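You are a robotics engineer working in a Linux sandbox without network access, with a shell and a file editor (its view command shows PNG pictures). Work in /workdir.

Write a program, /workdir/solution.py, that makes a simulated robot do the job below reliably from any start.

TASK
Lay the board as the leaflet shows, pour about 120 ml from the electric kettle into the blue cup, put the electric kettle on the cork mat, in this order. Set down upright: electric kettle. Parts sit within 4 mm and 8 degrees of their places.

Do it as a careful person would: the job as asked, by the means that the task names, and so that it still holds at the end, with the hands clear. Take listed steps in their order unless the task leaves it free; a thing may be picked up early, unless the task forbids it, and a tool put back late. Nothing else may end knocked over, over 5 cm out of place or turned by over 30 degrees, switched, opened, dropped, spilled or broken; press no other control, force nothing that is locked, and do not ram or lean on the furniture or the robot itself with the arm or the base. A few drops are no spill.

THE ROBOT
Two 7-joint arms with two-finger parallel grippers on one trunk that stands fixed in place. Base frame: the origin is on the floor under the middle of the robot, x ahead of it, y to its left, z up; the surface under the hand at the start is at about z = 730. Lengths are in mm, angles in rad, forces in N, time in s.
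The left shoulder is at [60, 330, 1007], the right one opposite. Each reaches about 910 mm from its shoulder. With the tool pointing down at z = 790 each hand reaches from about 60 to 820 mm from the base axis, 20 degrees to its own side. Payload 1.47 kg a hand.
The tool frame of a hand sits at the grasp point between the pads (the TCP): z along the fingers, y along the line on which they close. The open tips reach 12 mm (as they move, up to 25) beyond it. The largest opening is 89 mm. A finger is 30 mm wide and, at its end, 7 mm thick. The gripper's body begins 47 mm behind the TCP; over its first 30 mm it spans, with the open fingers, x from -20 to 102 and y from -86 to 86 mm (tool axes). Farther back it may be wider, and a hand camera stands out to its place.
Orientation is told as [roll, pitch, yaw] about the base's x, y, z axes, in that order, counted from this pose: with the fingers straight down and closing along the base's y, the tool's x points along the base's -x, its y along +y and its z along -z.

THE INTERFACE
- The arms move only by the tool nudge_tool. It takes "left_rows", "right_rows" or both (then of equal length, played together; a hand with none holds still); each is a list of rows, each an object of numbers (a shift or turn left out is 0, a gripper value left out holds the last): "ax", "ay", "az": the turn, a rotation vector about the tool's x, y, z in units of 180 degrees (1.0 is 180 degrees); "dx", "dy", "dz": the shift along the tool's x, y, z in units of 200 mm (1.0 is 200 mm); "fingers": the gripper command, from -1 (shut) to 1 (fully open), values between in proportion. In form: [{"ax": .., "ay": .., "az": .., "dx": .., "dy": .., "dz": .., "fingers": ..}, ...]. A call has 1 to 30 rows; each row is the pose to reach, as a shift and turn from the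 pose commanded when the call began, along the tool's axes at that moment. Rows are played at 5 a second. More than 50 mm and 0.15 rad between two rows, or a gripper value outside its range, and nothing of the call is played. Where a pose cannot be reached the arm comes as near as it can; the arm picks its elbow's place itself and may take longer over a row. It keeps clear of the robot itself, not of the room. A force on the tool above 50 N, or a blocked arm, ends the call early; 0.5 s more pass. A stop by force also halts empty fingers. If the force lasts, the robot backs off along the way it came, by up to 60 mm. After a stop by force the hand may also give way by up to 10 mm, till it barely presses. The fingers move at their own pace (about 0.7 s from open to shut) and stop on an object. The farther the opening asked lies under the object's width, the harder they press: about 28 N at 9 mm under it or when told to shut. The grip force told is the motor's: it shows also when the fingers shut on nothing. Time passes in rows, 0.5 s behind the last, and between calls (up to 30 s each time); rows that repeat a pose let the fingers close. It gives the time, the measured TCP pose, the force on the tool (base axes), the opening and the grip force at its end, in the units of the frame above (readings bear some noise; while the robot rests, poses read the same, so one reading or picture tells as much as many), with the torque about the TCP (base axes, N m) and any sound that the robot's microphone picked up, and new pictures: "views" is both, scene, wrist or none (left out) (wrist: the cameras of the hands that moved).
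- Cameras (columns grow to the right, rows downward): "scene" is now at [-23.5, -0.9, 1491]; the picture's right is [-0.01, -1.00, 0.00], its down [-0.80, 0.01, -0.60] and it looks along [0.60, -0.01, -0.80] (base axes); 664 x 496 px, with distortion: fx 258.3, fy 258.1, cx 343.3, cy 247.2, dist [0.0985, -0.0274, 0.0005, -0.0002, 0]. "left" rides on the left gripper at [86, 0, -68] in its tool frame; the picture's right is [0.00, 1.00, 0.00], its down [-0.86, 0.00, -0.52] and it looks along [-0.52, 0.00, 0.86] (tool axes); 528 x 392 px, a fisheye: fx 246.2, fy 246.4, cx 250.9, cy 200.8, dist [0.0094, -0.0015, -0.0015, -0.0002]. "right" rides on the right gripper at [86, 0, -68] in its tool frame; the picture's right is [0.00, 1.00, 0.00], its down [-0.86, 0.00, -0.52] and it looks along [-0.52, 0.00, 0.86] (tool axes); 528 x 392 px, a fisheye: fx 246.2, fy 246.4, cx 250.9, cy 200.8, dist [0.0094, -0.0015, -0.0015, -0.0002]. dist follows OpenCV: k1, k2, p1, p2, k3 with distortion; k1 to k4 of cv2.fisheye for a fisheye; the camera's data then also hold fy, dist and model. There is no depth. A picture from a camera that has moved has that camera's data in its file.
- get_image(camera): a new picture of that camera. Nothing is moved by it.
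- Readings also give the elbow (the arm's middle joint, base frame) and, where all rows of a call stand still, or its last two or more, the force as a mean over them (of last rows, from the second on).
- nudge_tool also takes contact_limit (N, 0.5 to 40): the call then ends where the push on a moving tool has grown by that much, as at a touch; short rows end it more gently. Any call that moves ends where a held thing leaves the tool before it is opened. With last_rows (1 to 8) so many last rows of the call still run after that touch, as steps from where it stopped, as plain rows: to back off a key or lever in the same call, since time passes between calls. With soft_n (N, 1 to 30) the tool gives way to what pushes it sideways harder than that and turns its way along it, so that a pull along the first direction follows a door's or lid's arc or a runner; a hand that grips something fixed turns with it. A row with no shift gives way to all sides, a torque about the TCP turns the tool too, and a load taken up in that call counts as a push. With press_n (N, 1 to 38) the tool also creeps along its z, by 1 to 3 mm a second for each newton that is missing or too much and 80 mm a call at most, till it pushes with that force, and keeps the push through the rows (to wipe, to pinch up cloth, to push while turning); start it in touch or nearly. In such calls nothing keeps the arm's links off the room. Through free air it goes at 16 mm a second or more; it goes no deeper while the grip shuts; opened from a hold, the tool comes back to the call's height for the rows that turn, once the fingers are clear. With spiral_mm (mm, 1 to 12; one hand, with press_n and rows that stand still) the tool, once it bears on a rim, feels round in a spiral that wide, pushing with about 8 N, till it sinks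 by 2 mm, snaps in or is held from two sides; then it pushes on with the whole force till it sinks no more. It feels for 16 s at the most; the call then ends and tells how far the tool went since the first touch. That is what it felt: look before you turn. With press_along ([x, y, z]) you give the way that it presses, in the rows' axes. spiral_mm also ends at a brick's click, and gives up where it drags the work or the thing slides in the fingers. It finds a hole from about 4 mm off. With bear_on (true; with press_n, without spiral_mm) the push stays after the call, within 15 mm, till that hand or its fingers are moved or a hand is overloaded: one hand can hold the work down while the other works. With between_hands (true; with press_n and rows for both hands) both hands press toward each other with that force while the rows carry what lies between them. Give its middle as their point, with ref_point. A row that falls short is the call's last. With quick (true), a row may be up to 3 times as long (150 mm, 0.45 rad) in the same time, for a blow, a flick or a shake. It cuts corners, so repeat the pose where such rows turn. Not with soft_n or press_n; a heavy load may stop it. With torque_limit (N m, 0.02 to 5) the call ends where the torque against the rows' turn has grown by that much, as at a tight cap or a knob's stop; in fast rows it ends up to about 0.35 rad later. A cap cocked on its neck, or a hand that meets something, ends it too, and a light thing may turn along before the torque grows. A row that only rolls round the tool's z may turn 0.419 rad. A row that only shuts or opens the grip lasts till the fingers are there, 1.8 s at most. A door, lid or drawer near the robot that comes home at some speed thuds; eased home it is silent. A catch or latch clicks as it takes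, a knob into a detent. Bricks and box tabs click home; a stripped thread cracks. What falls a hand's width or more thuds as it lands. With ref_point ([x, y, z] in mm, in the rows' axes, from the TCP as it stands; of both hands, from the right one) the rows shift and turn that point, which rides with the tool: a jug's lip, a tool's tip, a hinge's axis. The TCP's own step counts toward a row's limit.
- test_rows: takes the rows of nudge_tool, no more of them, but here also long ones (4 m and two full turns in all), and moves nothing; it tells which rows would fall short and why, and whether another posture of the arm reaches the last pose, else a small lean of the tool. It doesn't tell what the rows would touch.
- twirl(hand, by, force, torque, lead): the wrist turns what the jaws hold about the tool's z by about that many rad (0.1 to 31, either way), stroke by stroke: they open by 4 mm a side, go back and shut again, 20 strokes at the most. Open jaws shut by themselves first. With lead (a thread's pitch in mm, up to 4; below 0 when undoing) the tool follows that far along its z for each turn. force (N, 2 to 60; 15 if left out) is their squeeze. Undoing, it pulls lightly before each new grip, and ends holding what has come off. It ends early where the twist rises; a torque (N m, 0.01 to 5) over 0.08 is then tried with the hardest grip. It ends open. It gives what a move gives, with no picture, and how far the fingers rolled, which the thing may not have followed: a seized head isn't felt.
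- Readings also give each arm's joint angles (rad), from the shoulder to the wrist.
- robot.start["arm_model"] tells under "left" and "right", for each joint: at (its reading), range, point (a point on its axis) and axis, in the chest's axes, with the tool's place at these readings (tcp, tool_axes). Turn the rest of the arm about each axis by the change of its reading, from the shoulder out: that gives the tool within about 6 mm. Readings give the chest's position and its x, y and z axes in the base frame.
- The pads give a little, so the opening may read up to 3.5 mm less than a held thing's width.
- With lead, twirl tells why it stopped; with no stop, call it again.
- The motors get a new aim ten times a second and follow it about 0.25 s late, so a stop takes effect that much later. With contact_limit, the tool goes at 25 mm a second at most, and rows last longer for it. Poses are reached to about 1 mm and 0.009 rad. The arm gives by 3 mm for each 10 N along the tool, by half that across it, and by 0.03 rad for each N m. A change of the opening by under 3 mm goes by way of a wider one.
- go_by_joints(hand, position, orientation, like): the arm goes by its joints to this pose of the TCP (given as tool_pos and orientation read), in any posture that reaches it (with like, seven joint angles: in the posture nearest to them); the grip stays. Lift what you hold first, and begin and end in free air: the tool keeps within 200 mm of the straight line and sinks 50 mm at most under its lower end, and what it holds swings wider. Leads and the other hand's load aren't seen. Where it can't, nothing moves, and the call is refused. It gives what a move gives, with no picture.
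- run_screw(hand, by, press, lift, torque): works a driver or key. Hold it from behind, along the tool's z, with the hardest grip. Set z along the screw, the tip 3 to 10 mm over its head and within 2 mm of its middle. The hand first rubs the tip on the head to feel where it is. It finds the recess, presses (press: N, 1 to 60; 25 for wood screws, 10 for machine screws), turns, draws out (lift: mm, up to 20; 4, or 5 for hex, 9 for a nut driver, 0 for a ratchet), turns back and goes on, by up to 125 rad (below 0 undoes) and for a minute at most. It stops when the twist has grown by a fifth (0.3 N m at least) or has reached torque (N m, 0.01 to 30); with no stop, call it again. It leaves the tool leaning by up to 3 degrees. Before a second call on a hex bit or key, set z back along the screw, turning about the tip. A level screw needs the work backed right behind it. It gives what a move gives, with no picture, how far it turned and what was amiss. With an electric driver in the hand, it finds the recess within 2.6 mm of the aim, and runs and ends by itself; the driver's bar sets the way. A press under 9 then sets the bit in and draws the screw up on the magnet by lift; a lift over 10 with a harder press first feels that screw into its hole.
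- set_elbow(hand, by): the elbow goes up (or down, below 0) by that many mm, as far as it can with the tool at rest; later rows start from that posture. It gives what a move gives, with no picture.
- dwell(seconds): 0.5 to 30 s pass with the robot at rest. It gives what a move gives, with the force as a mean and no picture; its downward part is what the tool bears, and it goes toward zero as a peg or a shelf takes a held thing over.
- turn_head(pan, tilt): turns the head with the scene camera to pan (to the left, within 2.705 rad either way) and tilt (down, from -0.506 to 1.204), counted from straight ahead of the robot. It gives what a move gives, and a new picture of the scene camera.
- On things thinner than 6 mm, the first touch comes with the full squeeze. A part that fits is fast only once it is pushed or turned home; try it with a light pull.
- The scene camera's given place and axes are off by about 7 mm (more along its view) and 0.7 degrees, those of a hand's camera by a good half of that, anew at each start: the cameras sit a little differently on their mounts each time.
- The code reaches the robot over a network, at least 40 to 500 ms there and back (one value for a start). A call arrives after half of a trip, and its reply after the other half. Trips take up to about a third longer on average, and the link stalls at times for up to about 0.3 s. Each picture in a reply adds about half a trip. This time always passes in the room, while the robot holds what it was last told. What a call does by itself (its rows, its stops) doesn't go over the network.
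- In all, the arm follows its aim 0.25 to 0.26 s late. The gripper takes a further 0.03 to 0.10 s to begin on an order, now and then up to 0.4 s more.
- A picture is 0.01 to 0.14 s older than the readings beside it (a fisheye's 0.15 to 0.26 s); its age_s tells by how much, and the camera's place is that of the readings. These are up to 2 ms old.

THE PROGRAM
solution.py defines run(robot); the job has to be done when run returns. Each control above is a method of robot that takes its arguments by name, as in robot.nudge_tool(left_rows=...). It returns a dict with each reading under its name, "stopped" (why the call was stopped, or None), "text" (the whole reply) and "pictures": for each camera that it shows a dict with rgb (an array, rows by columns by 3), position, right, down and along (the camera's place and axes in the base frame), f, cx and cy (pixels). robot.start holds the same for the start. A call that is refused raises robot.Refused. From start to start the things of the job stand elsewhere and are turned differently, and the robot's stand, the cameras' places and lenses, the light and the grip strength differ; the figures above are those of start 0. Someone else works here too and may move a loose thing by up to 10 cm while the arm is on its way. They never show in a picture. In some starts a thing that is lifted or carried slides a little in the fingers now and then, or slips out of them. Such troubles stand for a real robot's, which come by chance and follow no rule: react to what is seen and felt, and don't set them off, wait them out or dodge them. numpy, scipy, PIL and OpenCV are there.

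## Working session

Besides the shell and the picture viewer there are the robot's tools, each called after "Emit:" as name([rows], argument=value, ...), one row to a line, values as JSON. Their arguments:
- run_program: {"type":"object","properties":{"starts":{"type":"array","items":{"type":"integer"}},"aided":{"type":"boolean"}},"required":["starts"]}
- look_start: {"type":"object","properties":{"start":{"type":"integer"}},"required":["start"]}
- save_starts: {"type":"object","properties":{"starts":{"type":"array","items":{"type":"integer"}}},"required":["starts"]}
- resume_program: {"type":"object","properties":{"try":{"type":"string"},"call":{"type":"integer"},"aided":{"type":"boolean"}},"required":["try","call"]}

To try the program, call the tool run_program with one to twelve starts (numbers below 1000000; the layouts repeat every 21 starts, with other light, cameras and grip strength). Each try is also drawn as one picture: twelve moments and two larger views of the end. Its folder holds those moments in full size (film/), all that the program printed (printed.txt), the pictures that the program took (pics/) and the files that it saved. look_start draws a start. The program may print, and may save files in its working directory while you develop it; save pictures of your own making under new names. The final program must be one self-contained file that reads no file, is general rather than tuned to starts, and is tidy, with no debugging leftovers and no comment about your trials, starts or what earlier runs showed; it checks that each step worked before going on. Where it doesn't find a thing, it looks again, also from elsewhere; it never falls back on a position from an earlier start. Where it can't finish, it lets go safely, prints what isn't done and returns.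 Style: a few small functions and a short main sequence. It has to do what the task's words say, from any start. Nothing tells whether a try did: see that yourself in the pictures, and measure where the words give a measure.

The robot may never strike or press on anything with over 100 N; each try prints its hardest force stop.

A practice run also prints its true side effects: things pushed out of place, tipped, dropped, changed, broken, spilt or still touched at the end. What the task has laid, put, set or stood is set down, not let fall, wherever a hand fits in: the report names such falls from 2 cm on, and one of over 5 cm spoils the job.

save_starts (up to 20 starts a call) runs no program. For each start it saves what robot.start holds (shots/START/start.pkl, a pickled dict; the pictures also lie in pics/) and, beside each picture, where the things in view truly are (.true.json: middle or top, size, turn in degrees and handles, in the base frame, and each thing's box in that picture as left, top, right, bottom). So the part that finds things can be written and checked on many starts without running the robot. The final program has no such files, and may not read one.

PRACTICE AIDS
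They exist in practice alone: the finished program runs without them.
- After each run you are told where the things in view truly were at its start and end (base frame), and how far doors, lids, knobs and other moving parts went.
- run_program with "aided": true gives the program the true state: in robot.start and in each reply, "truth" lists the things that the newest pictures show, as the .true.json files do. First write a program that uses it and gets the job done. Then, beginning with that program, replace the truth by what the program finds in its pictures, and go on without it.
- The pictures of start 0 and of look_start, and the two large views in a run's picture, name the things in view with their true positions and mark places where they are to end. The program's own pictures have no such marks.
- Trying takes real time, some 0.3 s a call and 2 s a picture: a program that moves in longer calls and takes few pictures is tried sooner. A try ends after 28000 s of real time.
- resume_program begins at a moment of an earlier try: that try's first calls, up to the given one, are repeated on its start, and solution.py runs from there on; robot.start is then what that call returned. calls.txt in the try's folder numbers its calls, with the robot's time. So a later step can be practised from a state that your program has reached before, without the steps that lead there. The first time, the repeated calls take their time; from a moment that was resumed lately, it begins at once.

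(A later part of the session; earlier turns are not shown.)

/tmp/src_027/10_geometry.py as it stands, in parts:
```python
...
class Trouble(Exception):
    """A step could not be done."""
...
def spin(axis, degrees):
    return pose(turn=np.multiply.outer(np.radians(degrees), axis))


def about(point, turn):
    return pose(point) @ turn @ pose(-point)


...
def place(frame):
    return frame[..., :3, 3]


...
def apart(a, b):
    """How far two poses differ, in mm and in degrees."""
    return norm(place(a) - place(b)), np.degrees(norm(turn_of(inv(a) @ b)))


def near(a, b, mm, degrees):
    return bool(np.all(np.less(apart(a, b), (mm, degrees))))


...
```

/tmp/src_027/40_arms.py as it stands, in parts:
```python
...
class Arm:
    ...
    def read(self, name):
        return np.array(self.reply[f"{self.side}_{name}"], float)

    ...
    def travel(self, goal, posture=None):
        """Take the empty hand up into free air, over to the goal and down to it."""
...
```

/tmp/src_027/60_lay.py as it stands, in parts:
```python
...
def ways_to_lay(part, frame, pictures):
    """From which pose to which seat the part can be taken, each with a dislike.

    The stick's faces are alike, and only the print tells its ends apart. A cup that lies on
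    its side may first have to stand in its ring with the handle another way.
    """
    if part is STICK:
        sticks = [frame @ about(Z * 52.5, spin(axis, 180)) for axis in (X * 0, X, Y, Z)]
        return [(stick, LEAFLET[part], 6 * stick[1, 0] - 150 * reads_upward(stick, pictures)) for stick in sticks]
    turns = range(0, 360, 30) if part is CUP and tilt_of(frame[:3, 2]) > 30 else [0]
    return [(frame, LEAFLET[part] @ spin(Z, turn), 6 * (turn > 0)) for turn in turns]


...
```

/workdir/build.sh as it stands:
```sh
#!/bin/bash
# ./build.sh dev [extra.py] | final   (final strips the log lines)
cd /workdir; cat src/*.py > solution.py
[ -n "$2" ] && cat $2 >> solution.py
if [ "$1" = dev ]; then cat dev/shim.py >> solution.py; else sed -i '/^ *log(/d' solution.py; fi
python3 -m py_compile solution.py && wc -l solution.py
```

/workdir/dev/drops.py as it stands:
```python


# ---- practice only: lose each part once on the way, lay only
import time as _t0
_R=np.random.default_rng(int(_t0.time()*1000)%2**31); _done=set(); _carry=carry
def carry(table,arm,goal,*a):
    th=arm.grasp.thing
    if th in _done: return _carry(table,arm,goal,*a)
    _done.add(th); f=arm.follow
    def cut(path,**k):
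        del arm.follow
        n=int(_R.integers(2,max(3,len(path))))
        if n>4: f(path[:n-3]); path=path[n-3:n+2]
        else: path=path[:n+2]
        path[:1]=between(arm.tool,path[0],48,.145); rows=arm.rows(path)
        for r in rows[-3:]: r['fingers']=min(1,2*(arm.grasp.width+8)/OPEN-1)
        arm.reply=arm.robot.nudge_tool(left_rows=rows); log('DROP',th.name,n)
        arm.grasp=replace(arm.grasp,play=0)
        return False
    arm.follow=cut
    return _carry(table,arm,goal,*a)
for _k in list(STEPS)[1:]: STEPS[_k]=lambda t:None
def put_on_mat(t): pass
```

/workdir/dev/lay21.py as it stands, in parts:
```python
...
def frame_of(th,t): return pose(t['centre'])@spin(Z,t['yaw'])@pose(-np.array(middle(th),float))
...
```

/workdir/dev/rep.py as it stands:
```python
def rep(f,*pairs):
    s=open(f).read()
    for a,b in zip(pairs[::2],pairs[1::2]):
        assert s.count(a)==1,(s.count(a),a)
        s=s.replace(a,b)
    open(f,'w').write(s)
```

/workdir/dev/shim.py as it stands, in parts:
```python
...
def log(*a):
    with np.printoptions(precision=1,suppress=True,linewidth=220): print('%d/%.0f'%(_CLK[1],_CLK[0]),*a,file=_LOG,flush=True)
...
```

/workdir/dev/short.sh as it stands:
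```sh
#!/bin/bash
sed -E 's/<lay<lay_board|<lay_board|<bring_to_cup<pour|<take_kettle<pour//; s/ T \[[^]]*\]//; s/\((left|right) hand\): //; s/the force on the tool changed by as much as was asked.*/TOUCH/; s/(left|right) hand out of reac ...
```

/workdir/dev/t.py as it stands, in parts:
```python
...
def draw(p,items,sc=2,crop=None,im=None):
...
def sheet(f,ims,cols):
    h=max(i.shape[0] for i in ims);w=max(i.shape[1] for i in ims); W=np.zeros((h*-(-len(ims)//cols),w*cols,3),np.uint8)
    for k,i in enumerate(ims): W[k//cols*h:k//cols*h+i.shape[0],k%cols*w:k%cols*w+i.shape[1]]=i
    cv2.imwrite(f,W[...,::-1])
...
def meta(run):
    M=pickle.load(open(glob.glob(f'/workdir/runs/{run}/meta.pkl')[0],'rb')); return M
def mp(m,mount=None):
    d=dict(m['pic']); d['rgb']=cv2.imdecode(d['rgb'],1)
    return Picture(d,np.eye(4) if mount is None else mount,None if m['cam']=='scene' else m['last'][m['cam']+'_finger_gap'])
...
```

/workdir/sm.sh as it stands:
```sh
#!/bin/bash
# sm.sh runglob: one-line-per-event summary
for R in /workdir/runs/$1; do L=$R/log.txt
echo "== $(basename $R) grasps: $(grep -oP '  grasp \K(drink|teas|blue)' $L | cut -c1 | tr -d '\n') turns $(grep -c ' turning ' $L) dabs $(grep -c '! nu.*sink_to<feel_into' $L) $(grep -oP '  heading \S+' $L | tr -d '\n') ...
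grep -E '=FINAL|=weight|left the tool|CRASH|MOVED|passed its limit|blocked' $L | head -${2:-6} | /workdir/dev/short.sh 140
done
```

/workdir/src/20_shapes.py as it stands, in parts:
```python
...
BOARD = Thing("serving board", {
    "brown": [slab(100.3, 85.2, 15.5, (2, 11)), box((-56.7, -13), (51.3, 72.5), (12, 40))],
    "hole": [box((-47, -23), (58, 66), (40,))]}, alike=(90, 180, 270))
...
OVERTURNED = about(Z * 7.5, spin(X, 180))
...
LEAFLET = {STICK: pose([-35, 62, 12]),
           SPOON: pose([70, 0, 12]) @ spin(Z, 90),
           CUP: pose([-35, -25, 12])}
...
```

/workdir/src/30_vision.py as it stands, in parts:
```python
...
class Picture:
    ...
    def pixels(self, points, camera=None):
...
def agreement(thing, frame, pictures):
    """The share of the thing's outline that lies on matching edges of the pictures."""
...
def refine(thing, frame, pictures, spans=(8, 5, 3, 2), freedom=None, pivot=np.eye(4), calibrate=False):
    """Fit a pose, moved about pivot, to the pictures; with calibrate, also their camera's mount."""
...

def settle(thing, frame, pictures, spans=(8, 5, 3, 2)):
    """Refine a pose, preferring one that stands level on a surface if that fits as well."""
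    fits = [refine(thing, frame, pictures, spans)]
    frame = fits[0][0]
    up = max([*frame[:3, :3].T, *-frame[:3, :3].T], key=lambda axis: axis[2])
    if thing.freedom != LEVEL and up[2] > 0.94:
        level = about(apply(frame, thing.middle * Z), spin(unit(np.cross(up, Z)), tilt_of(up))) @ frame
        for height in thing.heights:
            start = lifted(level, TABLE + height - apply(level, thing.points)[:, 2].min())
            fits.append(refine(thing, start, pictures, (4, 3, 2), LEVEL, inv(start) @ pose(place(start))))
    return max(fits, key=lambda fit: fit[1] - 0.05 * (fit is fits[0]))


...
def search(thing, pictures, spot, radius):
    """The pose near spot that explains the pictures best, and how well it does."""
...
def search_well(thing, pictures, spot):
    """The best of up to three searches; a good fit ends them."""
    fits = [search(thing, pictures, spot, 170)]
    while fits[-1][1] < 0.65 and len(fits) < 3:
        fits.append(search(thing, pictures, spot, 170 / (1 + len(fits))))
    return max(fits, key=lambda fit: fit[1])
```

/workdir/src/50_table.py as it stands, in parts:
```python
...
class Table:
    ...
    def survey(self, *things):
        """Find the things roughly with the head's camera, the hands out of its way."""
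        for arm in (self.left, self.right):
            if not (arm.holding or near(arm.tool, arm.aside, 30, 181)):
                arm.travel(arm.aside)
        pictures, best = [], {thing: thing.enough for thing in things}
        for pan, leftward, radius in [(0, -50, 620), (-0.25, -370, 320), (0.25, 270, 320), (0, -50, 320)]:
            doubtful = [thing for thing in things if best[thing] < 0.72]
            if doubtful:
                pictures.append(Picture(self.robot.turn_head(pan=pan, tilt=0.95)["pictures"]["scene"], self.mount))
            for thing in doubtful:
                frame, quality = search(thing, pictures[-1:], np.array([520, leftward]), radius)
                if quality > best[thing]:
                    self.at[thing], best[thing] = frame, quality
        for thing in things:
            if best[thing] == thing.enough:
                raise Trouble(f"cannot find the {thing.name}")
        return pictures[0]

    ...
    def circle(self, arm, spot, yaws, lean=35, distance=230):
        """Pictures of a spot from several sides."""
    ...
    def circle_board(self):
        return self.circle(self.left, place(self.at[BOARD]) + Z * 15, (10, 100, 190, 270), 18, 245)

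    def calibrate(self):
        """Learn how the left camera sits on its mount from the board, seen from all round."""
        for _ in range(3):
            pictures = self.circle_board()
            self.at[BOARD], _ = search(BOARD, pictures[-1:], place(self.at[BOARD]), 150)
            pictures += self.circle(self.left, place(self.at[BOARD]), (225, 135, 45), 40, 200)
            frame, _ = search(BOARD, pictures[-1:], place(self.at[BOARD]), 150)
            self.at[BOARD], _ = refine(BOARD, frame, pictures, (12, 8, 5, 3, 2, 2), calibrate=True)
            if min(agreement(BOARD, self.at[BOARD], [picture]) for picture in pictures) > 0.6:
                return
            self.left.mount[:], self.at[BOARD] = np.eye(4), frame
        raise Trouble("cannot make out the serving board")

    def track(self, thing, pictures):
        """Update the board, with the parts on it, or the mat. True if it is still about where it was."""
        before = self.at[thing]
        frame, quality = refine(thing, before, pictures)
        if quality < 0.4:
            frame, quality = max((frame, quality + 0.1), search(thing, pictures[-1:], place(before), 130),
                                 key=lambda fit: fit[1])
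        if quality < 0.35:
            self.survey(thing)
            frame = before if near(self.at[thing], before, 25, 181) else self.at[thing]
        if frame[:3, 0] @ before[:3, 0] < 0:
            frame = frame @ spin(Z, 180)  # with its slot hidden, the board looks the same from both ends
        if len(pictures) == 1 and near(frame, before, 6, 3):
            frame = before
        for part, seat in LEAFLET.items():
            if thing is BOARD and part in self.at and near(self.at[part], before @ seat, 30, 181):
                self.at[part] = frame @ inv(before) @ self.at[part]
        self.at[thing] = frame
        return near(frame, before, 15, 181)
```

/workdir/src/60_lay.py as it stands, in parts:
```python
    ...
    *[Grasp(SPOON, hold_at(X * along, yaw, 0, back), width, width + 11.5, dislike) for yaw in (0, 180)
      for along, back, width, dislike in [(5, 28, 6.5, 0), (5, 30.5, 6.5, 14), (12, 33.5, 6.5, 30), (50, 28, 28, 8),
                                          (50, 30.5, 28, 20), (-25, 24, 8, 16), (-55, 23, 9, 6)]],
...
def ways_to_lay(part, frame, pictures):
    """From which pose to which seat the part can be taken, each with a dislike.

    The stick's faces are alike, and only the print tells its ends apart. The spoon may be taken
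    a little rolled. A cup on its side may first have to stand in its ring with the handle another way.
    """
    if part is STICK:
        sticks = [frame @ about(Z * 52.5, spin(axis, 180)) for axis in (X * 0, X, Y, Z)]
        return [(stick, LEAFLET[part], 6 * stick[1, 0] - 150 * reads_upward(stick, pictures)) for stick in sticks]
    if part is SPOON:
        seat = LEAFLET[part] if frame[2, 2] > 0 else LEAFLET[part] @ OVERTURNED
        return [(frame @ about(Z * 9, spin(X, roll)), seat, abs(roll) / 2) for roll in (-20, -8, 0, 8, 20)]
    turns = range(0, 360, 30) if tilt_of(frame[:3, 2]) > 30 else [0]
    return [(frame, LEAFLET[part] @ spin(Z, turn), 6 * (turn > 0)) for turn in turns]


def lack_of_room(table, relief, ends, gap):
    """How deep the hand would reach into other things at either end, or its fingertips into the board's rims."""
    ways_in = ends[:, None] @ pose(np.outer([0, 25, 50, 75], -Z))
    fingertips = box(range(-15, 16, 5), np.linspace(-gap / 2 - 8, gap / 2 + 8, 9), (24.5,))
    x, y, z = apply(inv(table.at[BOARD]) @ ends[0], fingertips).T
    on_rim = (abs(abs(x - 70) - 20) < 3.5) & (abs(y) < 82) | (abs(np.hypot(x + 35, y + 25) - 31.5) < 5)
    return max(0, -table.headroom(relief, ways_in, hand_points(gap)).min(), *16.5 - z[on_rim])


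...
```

```bash
cd /workdir && cat > /tmp/e.py <<'EOF'
exec(open('dev/rep.py').read())
rep('src/60_lay.py','''    The stick's faces are alike, and only the print tells its ends apart. The spoon may be taken
    a little rolled. A cup on its side may first have to stand in its ring with the handle another way.
''','''    The stick's faces are alike, and only the print tells its ends apart. A cup that lies on
    its side may first have to stand in its ring with the handle another way.
''','''        seat = LEAFLET[part] if frame[2, 2] > 0 else LEAFLET[part] @ OVERTURNED
        return [(frame @ about(Z * 9, spin(X, roll)), seat, abs(roll) / 2) for roll in (-20, -8, 0, 8, 20)]
''','''        return [(frame, LEAFLET[part] if frame[2, 2] > 0 else LEAFLET[part] @ OVERTURNED, 0)]
''','(abs(abs(x - 70) - 20) < 3.5)','(abs(abs(x - 70) - 20) < 2.8)','(12, 33.5, 6.5, 30)','(12, 33, 5, 24)')
EOF
python3 /tmp/e.py; ./build.sh dev dev/drops.py
```

```text
1482 solution.py
```

Emit:
run_program(starts=[126,127,128,129,130,131,132,133,134], aided=true)

```text
start 126: the program ran to its end; ended at 554 s after 331 calls; force stops 0; side effects: none; picture: runs/033_start126/film.png
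truly, at the start (base frame, mm): serving board middle [466.0, -33.0, 750.0], turned 116.0 degrees; drink stick middle [402.0, 264.0, 790.0], turned -101.0 degrees; long teaspoon middle [434.0, 171.0, 757.0], turned -11.0 degrees; blue cup middle [560.0, 329.0, 774.0], turned 48.0 degrees; electric kettle middle [729.0, -495.0, 831.0], turned -6.0 degrees; cork mat middle [467.0, -287.0, 734.0], turned 84.0 degrees; cup middle [714.0, -167.0, 767.0], turned -86.0 degrees; kettle lid middle [695.0, -491.0, 924.0], turned to -0.0 degrees (shut 0.0, open 82.0); crockery board middle [451.0, 254.0, 748.0], turned -101.0 degrees; saucer middle [713.0, -150.0, 741.0], turned -90.0 degrees
truly, at the end (base frame, mm): serving board middle [466.0, -32.0, 750.0], turned 117.0 degrees; drink stick middle [426.0, -91.0, 794.0], turned -63.0 degrees; long teaspoon middle [432.0, 31.0, 749.0], turned -152.0 degrees; blue cup middle [499.0, -37.0, 778.0], turned 117.0 degrees; electric kettle middle [729.0, -495.0, 831.0], turned -6.0 degrees; cork mat middle [467.0, -287.0, 734.0], turned 84.0 degrees; kettle lid middle [695.0, -491.0, 924.0], turned to -0.0 degrees (shut 0.0, open 82.0)
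truly, parts that move: kettle lid turns from 0 (shut) to 82 (open) degrees: -0 at the start, -0 to -0 on the way, -0 at the end

start 127: the program ran to its end; ended at 538 s after 322 calls; force stops 0; side effects: none; picture: runs/033_start127/film.png
truly, at the start (base frame, mm): serving board middle [448.0, 48.0, 750.0], turned -88.0 degrees; drink stick middle [343.0, 316.0, 790.0], turned -90.0 degrees; long teaspoon middle [394.0, 231.0, 757.0], turned 0.0 degrees; blue cup middle [547.0, 304.0, 766.0], turned -91.0 degrees; electric kettle middle [672.0, -479.0, 831.0], turned -119.0 degrees; cork mat middle [379.0, -207.0, 734.0], turned 73.0 degrees; crockery board middle [393.0, 316.0, 748.0], turned -90.0 degrees
truly, at the end (base frame, mm): serving board middle [449.0, 49.0, 750.0], turned -88.0 degrees; drink stick middle [510.0, 86.0, 794.0], turned -88.0 degrees; long teaspoon middle [453.0, -21.0, 749.0], turned 2.0 degrees; blue cup middle [424.0, 68.0, 778.0], turned -88.0 degrees; electric kettle middle [672.0, -479.0, 831.0], turned -119.0 degrees; cork mat middle [379.0, -207.0, 734.0], turned 73.0 degrees; kettle switch middle [645.0, -529.0, 929.0], turned to -0.0 degrees (shut 0.0, open 14.0); kettle lid middle [689.0, -448.0, 924.0], turned to -0.0 degrees (shut 0.0, open 82.0)
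truly, parts that move: kettle switch turns from 0 (shut) to 14 (open) degrees: -0 at the start, -0 to -0 on the way, -0 at the end; kettle lid turns from 0 (shut) to 82 (open) degrees: -0 at the start, -0 to -0 on the way, -0 at the end

start 128: the program ran to its end; ended at 492 s after 250 calls; force stops 0; side effects: none; picture: runs/033_start128/film.png
truly, at the start (base frame, mm): serving board middle [354.0, -79.0, 750.0], turned 144.0 degrees; drink stick middle [337.0, 193.0, 790.0], turned -83.0 degrees; long teaspoon middle [398.0, 114.0, 757.0], turned 7.0 degrees; blue cup middle [476.0, 299.0, 774.0], turned -124.0 degrees; electric kettle middle [684.0, -465.0, 831.0], turned -50.0 degrees; cork mat middle [349.0, -404.0, 734.0], turned 67.0 degrees; crockery board middle [387.0, 199.0, 748.0], turned -83.0 degrees; silver sachet middle [587.0, -2.0, 733.0]; cup middle [614.0, -167.0, 767.0], turned -86.0 degrees; serving leaflet middle [710.0, 191.0, 863.0], turned -79.0 degrees
truly, at the end (base frame, mm): serving board middle [333.0, -150.0, 750.0], turned 121.0 degrees; drink stick middle [298.0, -211.0, 794.0], turned -59.0 degrees; long teaspoon middle [301.0, -89.0, 749.0], turned -151.0 degrees; blue cup middle [392.0, 179.0, 766.0], turned -130.0 degrees; electric kettle middle [684.0, -465.0, 831.0], turned -50.0 degrees; cork mat middle [349.0, -404.0, 734.0], turned 67.0 degrees; kettle lid middle [661.0, -439.0, 924.0], turned to -0.0 degrees (shut 0.0, open 82.0); kettle switch middle [721.0, -508.0, 929.0], turned to -0.0 degrees (shut 0.0, open 14.0)
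truly, parts that move: kettle lid turns from 0 (shut) to 82 (open) degrees: -0 at the start, -0 to -0 on the way, -0 at the end; kettle switch turns from 0 (shut) to 14 (open) degrees: -0 at the start, -0 to -0 on the way, -0 at the end
Stopped, as cannot find the serving board. Not done: lay the board, pour the water, put the kettle on the mat, check the result.

start 129: the program ran to its end; ended at 553 s after 285 calls; force stops 0; side effects: none; picture: runs/033_start129/film.png
truly, at the start (base frame, mm): serving board middle [490.0, 9.0, 750.0], turned 99.0 degrees; drink stick middle [379.0, 293.0, 790.0], turned -77.0 degrees; long teaspoon middle [446.0, 221.0, 757.0], turned 13.0 degrees; blue cup middle [604.0, 304.0, 766.0], turned 57.0 degrees; electric kettle middle [791.0, -350.0, 831.0], turned 105.0 degrees; cork mat middle [452.0, -306.0, 734.0], turned 151.0 degrees
truly, at the end (base frame, mm): serving board middle [390.0, -24.0, 750.0], turned 52.0 degrees; drink stick middle [318.0, -11.0, 795.0], turned 52.0 degrees; long teaspoon middle [432.0, 26.0, 749.0], turned 136.0 degrees; blue cup middle [670.0, 228.0, 758.0], turned 20.0 degrees; electric kettle middle [791.0, -350.0, 831.0], turned 105.0 degrees; cork mat middle [452.0, -306.0, 734.0], turned 151.0 degrees
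truly, parts that move: kettle switch turns from 0 (shut) to 14 (open) degrees: -0 at the start, -0 to -0 on the way, -0 at the end
Stopped, as cannot find the serving board. Not done: lay the board, pour the water, put the kettle on the mat, check the result.

start 130: the program ran to its end; ended at 575 s after 318 calls; force stops 0; side effects: none; picture: runs/033_start130/film.png
truly, at the start (base frame, mm): serving board middle [393.0, -37.0, 750.0], turned -174.0 degrees; drink stick middle [375.0, 202.0, 790.0], turned -91.0 degrees; long teaspoon middle [424.0, 117.0, 757.0], turned -1.0 degrees; blue cup middle [504.0, 302.0, 774.0], turned 150.0 degrees; electric kettle middle [706.0, -466.0, 831.0], turned -4.0 degrees; cork mat middle [420.0, -324.0, 734.0], turned -52.0 degrees; crockery board middle [425.0, 202.0, 748.0], turned -91.0 degrees
truly, at the end (base frame, mm): serving board middle [393.0, -38.0, 750.0], turned -174.0 degrees; drink stick middle [434.0, -96.0, 794.0], turned -175.0 degrees; long teaspoon middle [324.0, -43.0, 749.0], turned -86.0 degrees; blue cup middle [409.0, -12.0, 778.0], turned -176.0 degrees; electric kettle middle [706.0, -466.0, 831.0], turned -4.0 degrees; cork mat middle [420.0, -324.0, 734.0], turned -52.0 degrees; kettle lid middle [671.0, -463.0, 924.0], turned to -0.0 degrees (shut 0.0, open 82.0)
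truly, parts that move: kettle lid turns from 0 (shut) to 82 (open) degrees: -0 at the start, -0 to -0 on the way, -0 at the end

start 131: the program ran to its end; ended at 112 s after 59 calls; force stops 0; side effects: none; picture: runs/033_start131/film.png
truly, at the start (base frame, mm): serving board middle [399.0, -81.0, 750.0], turned 167.0 degrees; drink stick middle [279.0, 231.0, 790.0], turned -74.0 degrees; long teaspoon middle [351.0, 163.0, 757.0], turned 16.0 degrees; blue cup middle [359.0, 324.0, 774.0], turned 148.0 degrees; electric kettle middle [769.0, -395.0, 831.0], turned -101.0 degrees; cork mat middle [461.0, -377.0, 734.0], turned 22.0 degrees; crockery board middle [327.0, 245.0, 748.0], turned -74.0 degrees; cup middle [614.0, -167.0, 767.0], turned -86.0 degrees
truly, at the end (base frame, mm): serving board middle [399.0, -81.0, 750.0], turned 167.0 degrees; drink stick middle [279.0, 231.0, 790.0], turned -74.0 degrees; long teaspoon middle [351.0, 163.0, 757.0], turned 16.0 degrees; blue cup middle [359.0, 324.0, 774.0], turned 148.0 degrees; electric kettle middle [769.0, -395.0, 831.0], turned -101.0 degrees; cork mat middle [461.0, -377.0, 734.0], turned 22.0 degrees
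Stopped, as cannot make out the serving board. Not done: lay the board, pour the water, put the kettle on the mat, check the result.

start 132: the program ran to its end; ended at 603 s after 336 calls; force stops 0; side effects: none; picture: runs/033_start132/film.png
truly, at the start (base frame, mm): serving board middle [411.0, 57.0, 750.0], turned -177.0 degrees; drink stick middle [327.0, 371.0, 790.0], turned -90.0 degrees; long teaspoon middle [378.0, 286.0, 757.0], turned 0.0 degrees; blue cup middle [485.0, 459.0, 772.0], turned -93.0 degrees; electric kettle middle [765.0, -399.0, 831.0], turned 70.0 degrees; cork mat middle [457.0, -323.0, 734.0], turned 53.0 degrees; crockery board middle [377.0, 371.0, 748.0], turned -90.0 degrees; cup middle [664.0, -67.0, 767.0], turned -86.0 degrees
truly, at the end (base frame, mm): serving board middle [411.0, 55.0, 750.0], turned -176.0 degrees; drink stick middle [450.0, -4.0, 794.0], turned -174.0 degrees; long teaspoon middle [342.0, 48.0, 749.0], turned -85.0 degrees; blue cup middle [429.0, 80.0, 778.0], turned -177.0 degrees; electric kettle middle [765.0, -399.0, 831.0], turned 70.0 degrees; cork mat middle [457.0, -323.0, 734.0], turned 53.0 degrees; crockery board middle [377.0, 371.0, 748.0], turned -90.0 degrees

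start 133: the program ran to its end; ended at 782 s after 489 calls; force stops 0; side effects: none; picture: runs/033_start133/film.png
truly, at the start (base frame, mm): serving board middle [395.0, 11.0, 750.0], turned 122.0 degrees; drink stick middle [311.0, 285.0, 790.0], turned -85.0 degrees; long teaspoon middle [369.0, 205.0, 757.0], turned 5.0 degrees; blue cup middle [314.0, 394.0, 774.0], turned 20.0 degrees; electric kettle middle [601.0, -349.0, 831.0], turned -85.0 degrees; cork mat middle [312.0, -258.0, 734.0], turned -17.0 degrees; crockery board middle [361.0, 290.0, 748.0], turned -85.0 degrees; kettle lid middle [598.0, -314.0, 924.0], turned to -0.0 degrees (shut 0.0, open 82.0); cup middle [614.0, -117.0, 767.0], turned -86.0 degrees; saucer middle [613.0, -100.0, 741.0], turned -90.0 degrees; silver sachet middle [587.0, 48.0, 733.0]; kettle switch middle [606.0, -405.0, 929.0], turned to -0.0 degrees (shut 0.0, open 14.0)
truly, at the end (base frame, mm): serving board middle [395.0, 11.0, 750.0], turned 122.0 degrees; drink stick middle [362.0, -51.0, 794.0], turned 123.0 degrees; long teaspoon middle [361.0, 141.0, 738.0], turned 179.0 degrees; blue cup middle [315.0, 394.0, 774.0], turned 20.0 degrees; electric kettle middle [601.0, -349.0, 831.0], turned -85.0 degrees; cork mat middle [312.0, -258.0, 734.0], turned -17.0 degrees; kettle switch middle [606.0, -405.0, 929.0], turned to -0.0 degrees (shut 0.0, open 14.0); kettle lid middle [598.0, -314.0, 924.0], turned to -0.0 degrees (shut 0.0, open 82.0)
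truly, parts that move: kettle lid turns from 0 (shut) to 82 (open) degrees: -0 at the start, -0 to -0 on the way, -0 at the end; kettle switch turns from 0 (shut) to 14 (open) degrees: -0 at the start, -0 to -0 on the way, -0 at the end
Stopped, as the teaspoon does not sit in its place. Not done: lay the board, pour the water, put the kettle on the mat, check the result.

start 134: the program ran to its end; ended at 871 s after 508 calls; force stops 0; side effects: none; picture: runs/033_start134/film.png
truly, at the start (base frame, mm): serving board middle [407.0, 96.0, 750.0], turned -167.0 degrees; drink stick middle [351.0, 359.0, 790.0], turned -90.0 degrees; long teaspoon middle [401.0, 274.0, 757.0], turned 0.0 degrees; blue cup middle [551.0, 413.0, 766.0], turned 75.0 degrees; electric kettle middle [726.0, -322.0, 831.0], turned 71.0 degrees; cork mat middle [445.0, -201.0, 734.0], turned -59.0 degrees; crockery board middle [401.0, 359.0, 748.0], turned -90.0 degrees
truly, at the end (base frame, mm): serving board middle [407.0, 97.0, 750.0], turned -168.0 degrees; drink stick middle [455.0, 44.0, 794.0], turned 12.0 degrees; long teaspoon middle [351.0, 161.0, 744.0], turned -54.0 degrees; blue cup middle [551.0, 413.0, 766.0], turned 75.0 degrees; electric kettle middle [726.0, -322.0, 831.0], turned 71.0 degrees; cork mat middle [445.0, -201.0, 734.0], turned -59.0 degrees; crockery board middle [401.0, 359.0, 748.0], turned -90.0 degrees
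truly, parts that move: kettle switch turns from 0 (shut) to 14 (open) degrees: -0 at the start, -0 to -0 on the way, -0 at the end
Stopped, as the teaspoon does not sit in its place. Not done: lay the board, pour the water, put the kettle on the mat, check the result.
```

```bash
cd /workdir; for r in runs/033_*; do ./sm.sh $(basename $r) 0 | cut -c1-110; grep =FINAL $r/log.txt | dev/short.sh 100; done
```

```text
== 033_start126 grasps: ddttbbb turns 0 dabs 11   
331/554 =FINAL [0.6 -0.3 0.5 0. 0.] [2.2 -0.6 0.3 -1. -5.] [-1.6 -1.5 0. 0. 0.] kettle [225.7 -204.2
== 033_start127 grasps: dddddttbb turns 0 dabs 0   
322/538 =FINAL [-0.3 0.1 0.5 0. 0.] [-1.6 0. 0.3 0. 0.] [-0.7 0.1 0. 0. 0.] kettle [310.7 -240.1 -0.
== 033_start128 grasps: ddttbb turns 0 dabs 3   Stopped, as cannot find the serving board. Not done: lay the b
250/492 =FINAL [-0.1 -0.9 0.5 0. 0.] [-4.1 -1. 0.3 2. -5.] [-27.3 -333.3 12. -109. -84.] kettle [311
== 033_start129 grasps: ddttbbb turns 0 dabs 10   Stopped, as cannot find the serving board. Not done: lay the
285/553 =FINAL [1.6 -2.4 -0.5 0. -5.] [1.1 5.2 0.3 6. 0.] [-272.6 -283.2 20. 32. -84.] kettle [348.4
== 033_start130 grasps: ddddttbb turns 0 dabs 3   
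318/575 =FINAL [0.3 -0. 0.5 1. 0.] [-0.6 -2.3 0.3 2. 0.] [1.3 1. 0. 2. 0.] kettle [249.6 -139.5 -0.5
== 033_start131 grasps:  turns 0 dabs 0   Stopped, as cannot make out the serving board. Not done: lay the boa
59/112 =FINAL [140.2 -380.3 4.5 61. 0.] [-20.2 -228.3 -7.7 -119. 0.] [65.1 -385.1 4. 19. 0.] kettle 
== 033_start132 grasps: dddttbbb turns 0 dabs 3   
336/603 =FINAL [0.2 -0.4 0.5 -2. 0.] [-0.8 2.1 0.3 -1. -5.] [0.2 1.3 0. 1. 0.] kettle [295.5 -110.3 
== 033_start133 grasps: ddtttttttttttttttttt turns 0 dabs 0   Stopped, as the teaspoon does not sit in its pla
489/782 =FINAL [-1. -0.5 0.5 -1. 0.] [-3.1 -70.6 11.3 33. -176.] [111.8 -386.7 4. 102. 0.] kettle [2
== 033_start134 grasps: ddtttttttttttttttttt turns 0 dabs 4   Stopped, as the teaspoon does not sit in its pla
508/871 =FINAL [-0.9 -0.4 0.5 0. 0.] [-12.5 -78.6 5.3 -24. -17.] [-129.6 -287.4 12. 117. 0.] kettle 
```

```bash
cd /workdir; grep -E 'serving board' runs/033_start131/log.txt | dev/short.sh 100 | head -8; for s in 128 129; do echo == $s; grep -E 'MOVED|DROP|grasp |search serv|passed its|blocked' runs/033_start$s/log.txt | dev/short.sh 120 | head -24; done
```

```text
3/5 search serving board pic 0 q 0.95 [-7.8 1.3 0. -0.2 0.] survey
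12/27 search serving board pic 4 q 0.55 [-4. 1.8 0. 0.4 0.] calibrate
20/41 search serving board pic 7 q 0.48 [-12. -14.4 0. 89.9 0.] calibrate
20/41 refine serving board pic 7 q 0.38 [-16.1 -13. 0. 89.5 0.] calibrate
30/59 search serving board pic 11 q 0.56 [-4.1 1. 0. 0.3 0.] calibrate
38/73 search serving board pic 14 q 0.48 [-12.1 -13.3 0. 90. 0.] calibrate
38/73 refine serving board pic 14 q 0.35 [-13.9 -17.3 0. 89. 0.] calibrate
48/91 search serving board pic 18 q 0.57 [-4. 1.2 0. 0.4 0.] calibrate
== 128
3/10 search serving board pic 0 q 0.99 [-0.2 -4.8 0. 0. 0.] survey
12/31 search serving board pic 4 q 0.49 [6. 2.4 0. 0.2 0.] calibrate
20/44 search serving board pic 7 q 0.39 [-2.5 3.7 0. -0.9 0.] calibrate
28/58 grasp drink stick 8 3.48562247984866 -65.88073173807109 [-0. 0. -1.] [0. 0. 90.]
43/83 DROP drink stick 24
60/115 grasp drink stick 8 0.36263187221146564 -43.30314315931076 [0. 0. -1.] [0. 0. 90.]
108/199 grasp teaspoon 28 0.24043413255688986 0.0 [-0. 0. -1.] [5. -0. 28.]
122/224 DROP teaspoon 22
143/260 grasp teaspoon 24 0.03254514238894138 18.643462455242144 [0. 0. -1.] [-55. 0. 23.]
180/329 grasp blue cup 56 0.15129589304655205 0.49999999999999994 [0. 0. -1.] [-0. -0. 66.]
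195/359 DROP blue cup 13
214/395 grasp blue cup 60 3.0734975637044126 13.7 [0.8 -0.5 -0.4] [-4.8 2.8 54.3]
231/432 search serving board pic 60 q 0.45 [-99.9 -101.1 0. -150.1 0.] track<set_in_place
232/437 !MOVED serving board [355.0, -79.0, 750.0] [333.0, -150.0, 750.0] 144.0 121.0
234/438 search serving board pic 61 q 1.00 [-0.3 -0.4 0. 0.2 0.] track<set_in_place
237/446 search serving board pic 62 q 0.19 [-17.4 -113.7 0. -89.5 0.] track<set_in_place
238/448 search serving board pic 63 q 0.44 [-0.8 -3.7 0. -0.7 0.] survey<track<set_in_place
239/450 search serving board pic 64 q 0.44 [-1.6 -4.5 0. -0.7 0.] survey<track<set_in_place
240/452 search serving board pic 65 q 0.30 [399.7 255.1 0. -22.1 0.] survey<track<set_in_place
241/454 search serving board pic 66 q 0.44 [-0.6 -3.8 0. -0.6 0.] survey<track<set_in_place
== 129
3/10 search serving board pic 0 q 0.97 [-2.8 1.9 0. -0.4 0.] survey
12/32 search serving board pic 4 q 0.47 [3. -5.6 0. 0.2 0.] calibrate
20/46 search serving board pic 7 q 0.43 [5.7 6.6 0. -0.3 0.] calibrate
28/61 grasp drink stick 8 2.708660864995782 -71.3247969598411 [-0. 0. -1.] [0. 0. 90.]
42/86 DROP drink stick 23
59/124 grasp drink stick 24 6.806553750567854 -63.342872516500165 [-0. -1. -0.2] [0. 24. 67.1]
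127/237 grasp teaspoon 28 0.21679786206287943 0.5 [-0. 0. -1.] [5. -0. 28.]
142/266 DROP teaspoon 29
163/304 grasp teaspoon 24 0.062114490878701537 22.910648916388755 [0. 0. -1.] [50. 0. 30.5]
205/378 grasp blue cup 72 0.2725947131663049 0.49999999999999994 [-0. 0. -1.] [0. -0. 66.]
221/411 grasp blue cup 72 0.13968629617413264 0.49999999999999994 [0. 0. -1.] [-0. -0. 66.]
237/443 DROP blue cup 5
256/480 grasp blue cup 22 3.545676960200118 14.2 [0.8 -0.5 -0.2] [-5.1 2.9 51.3]
270/512 search serving board pic 65 q 0.52 [-144.4 -35.6 0. 127.2 0.] track<set_in_place
271/516 !MOVED serving board [491.0, 9.0, 750.0] [393.0, -25.0, 750.0] 99.0 52.0
273/518 search serving board pic 66 q 0.27 [-68.5 -3.6 0. -23.1 0.] track<set_in_place
274/521 search serving board pic 67 q 0.45 [-2.1 0.1 0. -0.4 0.] survey<track<set_in_place
275/523 search serving board pic 68 q 0.34 [-75. -32.4 0. 127.1 0.] survey<track<set_in_place
276/525 search serving board pic 69 q 0.46 [-3. 0.3 0. -0.3 0.] survey<track<set_in_place
277/527 search serving board pic 70 q 0.39 [-75.2 -30.2 0. 123.2 0.] survey<track<set_in_place
```

```bash
cd /workdir && cat > /tmp/e.py <<'EOF'
exec(open('dev/rep.py').read())
s=open('src/50_table.py').read()
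a=s.index('    def calibrate(self):'); b=s.index('        if len(pictures) == 1 and near')
s=s[:a]+'''    def calibrate(self):
        """Learn how the left camera sits on its mount from the board, seen from all round."""
        def fit(frame):
            self.left.mount[:] = np.eye(4)
            return refine(BOARD, frame, pictures, (12, 8, 5, 3, 2, 2), calibrate=True)

        for _ in range(3):
            pictures = self.circle_board()
            early, _ = search(BOARD, pictures[-2:], place(self.at[BOARD]), 150)
            pictures += self.circle(self.left, place(early), (225, 135, 45), 40, 200)
            late, _ = search(BOARD, pictures[-2:], place(early), 150)
            fits = [fit(frame @ spin(Z, turn)) for frame in (self.at[BOARD], early, late) for turn in (0, 180)]
            self.at[BOARD], _ = fit(best_of(fits)[0])
            if min(agreement(BOARD, self.at[BOARD], [picture]) for picture in pictures) > 0.55:
                return
            self.left.mount[:] = np.eye(4)
            self.survey(BOARD)
        raise Trouble("cannot make out the serving board")

    def find_again(self, thing, picture):
        """Where the board or mat has got to: from the picture, or else from the head with the hand out of its way."""
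        def same_way_round(frame):  # with its slot hidden, the board looks alike from both ends
            turns = spin(Z, np.arange(0, 360, 180 if thing is BOARD else 10))
            return min(frame @ turns, key=lambda turned: apart(turned, before)[1])

        before, hand, posture = self.at[thing], self.left.tool, self.left.read("joint angles")
        frame, quality = search(thing, [picture], place(before), 130)
        if quality > 0.5 and near(same_way_round(frame), before, 130, 30):
            return same_way_round(frame)
        self.survey(thing)
        if not near(self.at[thing], before, 25, 181):
            return same_way_round(self.at[thing])
        self.left.travel(hand, posture)
        return before

    def track(self, thing, pictures):
        """Update the board, with the parts on it, or the mat. True if it is still about where it was."""
        before = self.at[thing]
        frame, quality = refine(thing, before, pictures)
        if quality < 0.4:
            frame = self.find_again(thing, pictures[-1])
'''+s[b:]
open('src/50_table.py','w').write(s)
rep('src/50_table.py','''            if not (arm.holding or near(arm.tool, arm.aside, 30, 181)):''','''            if not (arm is self.right and arm.holding or near(arm.tool, arm.aside, 30, 181)):''')
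rep('src/30_vision.py','''def settle(thing''','''def best_of(fits):
    return max(fits, key=lambda fit: fit[1])


def settle(thing''','''170 / (1 + len(fits))))
    return max(fits, key=lambda fit: fit[1])''','''170 / (1 + len(fits))))
    return best_of(fits)''')
rep('src/70_kettle.py','max(fits, key=lambda fit: fit[1])','best_of(fits)')
EOF
python3 /tmp/e.py; grep -hE 'refine serving.*track<set_in' runs/02[3-8]_*/log.txt runs/033*/log.txt | grep -oP ' q \K\S+' | awk '{c[int($1*10)]++} END{for(k=0;k<11;k++) printf "%d:%d ",k,c[k]}'; echo; for s in 133 134; do echo == $s; sed -n '/DROP tea/,$p' runs/033_start$s/log.txt | grep -E 'grasp tea|settle tea|left the tool|grip<close|grip<let_go<seize' | dev/short.sh 100 | head -18; done
cat > /tmp/v.py <<'EOF'
exec(open('dev/lay21.py').read())
import re
ims=[]
for s in (133,134):
    M=meta(f'033_start{s}'); c=int(re.search(r'(\d+)/\d+ DROP tea',open(f'runs/033_start{s}/log.txt').read())[1])
    ms=[m for m in M if m['call']>c and 'look_closely' in m['where']][1:3]
    for m in ms:
        p=mp(m); t=m['truth']['long teaspoon']
        u=p.pixels(np.array([t['centre']],float))[0]
        im=np.uint8(255*(np.float32(cv2.imdecode(m['pic']['rgb'],1))/255)**.7)
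        ims.append(cv2.resize(cv2.getRectSubPix(im,(220,170),(float(u[0]),float(u[1]))),None,fx=1.5,fy=1.5,interpolation=cv2.INTER_CUBIC))
    print(s,t['centre'],t['yaw'],t['tilt'])
    m=meta(f'033_start{s-5}')[60 if s==133 else 65]; ims.append(cv2.resize(draw(mp(m),[(BOARD,frame_of(BOARD,m['truth']['serving board']))],1),(344,255),interpolation=cv2.INTER_AREA))
sheet('/tmp/a.png',ims,3)
EOF
python3 /tmp/v.py
```

```text
0:4 1:1 2:0 3:0 4:1 5:20 6:51 7:52 8:19 9:65 10:20 
== 133
138/244 grasp teaspoon 8 0.6035765691795718 47.287935779923025 [0. 0. 1.] [-55. -0. -18.]
145/254 settle teaspoon pic 40 q 0.83 [-0.2 -1.1 0.1 1.3 0.3] seize
149/259 . nu l [413.1 140.1 774.5] F [0.9 -0.3 -0.7] g 22.2 0.0 grip<let_go<seize
159/275 grasp teaspoon 8 0.9442069432123747 48.66440403757518 [0. 0. 1.] [-30. -0. -18.]
166/287 settle teaspoon pic 45 q 0.83 [0.8 -0.5 0.1 1.3 0.4] seize
170/292 . nu l [391. 140.9 773.1] F [-0.7 0. 0.] g 22.0 0.0 grip<let_go<seize
180/309 grasp teaspoon 8 0.5118856874963224 66.54764882691673 [0. 0. 1.] [-55. -0. -18.]
187/320 settle teaspoon pic 50 q 0.84 [0.8 -0.6 -0.1 1.5 0.8] seize
191/325 . nu l [413.9 139.9 775.] F [0.3 -0.4 -0.5] g 21.9 0.0 grip<let_go<seize
201/342 grasp teaspoon 4 0.6262674533654837 78.1007985849904 [0. 0. 1.] [-30. -0. -18.]
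208/352 settle teaspoon pic 55 q 0.73 [0.6 -0.4 -1.4 1.1 1.] seize
212/357 . nu l [390. 141.5 772.7] F [-0.1 0.2 0.7] g 22.1 0.1 grip<let_go<seize
222/374 grasp teaspoon 8 0.3340698317161307 83.22234672591881 [0. 0. 1.] [-55. -0. -18.]
229/384 settle teaspoon pic 60 q 0.83 [1.1 -0.9 -0.3 1.1 0.3] seize
233/390 . nu l [415.5 141.4 773.3] F [-0.6 -0.7 -0.1] g 22.2 0.1 grip<let_go<seize
243/406 grasp teaspoon 8 0.4276549361736883 81.97859993747272 [0. 0. 1.] [-30. -0. -18.]
250/416 settle teaspoon pic 65 q 0.83 [0.8 -0.7 -0.2 1.2 0.4] seize
254/422 . nu l [389.7 141. 773.] F [0.3 -0.3 0.3] g 22.3 0.0 grip<let_go<seize
== 134
156/272 grasp teaspoon 16 15.009634861880649 60.362870238191064 [-0. 0. -1.] [-55. -0. 23.]
163/282 settle teaspoon pic 42 q 0.81 [0.1 0.1 -0.7 0.2 -1.4] seize
167/289 . nu l [314.4 204.4 760.7] F [0.2 0.1 -0.4] g 20.8 0.2 grip<let_go<seize
177/305 grasp teaspoon 24 3.6944061764979055 61.30797307738992 [-0. 0. -1.] [5. -0. 28.]
184/316 settle teaspoon pic 47 q 0.77 [-0.4 0.2 1. 0.3 0.4] seize
188/322 . nu l [346.1 154.1 777.] F [-0.5 0.7 0.1] g 17.6 0.1 grip<let_go<seize
198/338 grasp teaspoon 20 3.165906684199402 65.16302498416078 [-0. 0. -1.] [12. -0. 33.]
205/350 settle teaspoon pic 52 q 0.77 [-0.3 -0. 1. 0.4 -0.9] seize
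209/356 . nu l [349.7 148.7 777.7] F [-0.4 0. 0.9] g 16.8 0.1 grip<let_go<seize
219/372 grasp teaspoon 20 1.2041125356925417 76.02717383678174 [-0. 0. -1.] [50. -0. 30.5]
226/383 settle teaspoon pic 57 q 0.80 [-0.3 -0.2 1.3 -0.5 0.] seize
230/389 . nu l [371.6 117.8 780.6] F [0.3 0.2 0.7] g 40.0 0.1 grip<let_go<seize
240/406 grasp teaspoon 24 3.8369296607288885 71.82527436479037 [0. 0. -1.] [5. 0. 28.]
247/421 settle teaspoon pic 62 q 0.76 [0.8 -0.8 1.6 -0.4 -1.2] seize
251/426 . nu l [345.1 152.8 776.5] F [-0.6 -0.5 -0.7] g 17.7 0.0 grip<let_go<seize
261/444 grasp teaspoon 20 15.230909541457912 65.17107937989981 [0. 0. -1.] [-55. 0. 23.]
268/458 settle teaspoon pic 67 q 0.78 [0.4 0. 1.6 -0.2 0.4] seize
272/464 . nu l [313.4 204.4 760.9] F [-0.8 0.4 0.] g 0.1 17.9 grip<close_on<seize
133 [361.0, 141.0, 738.0] 179.0 176
134 [352.0, 161.0, 744.0] -55.0 17
```

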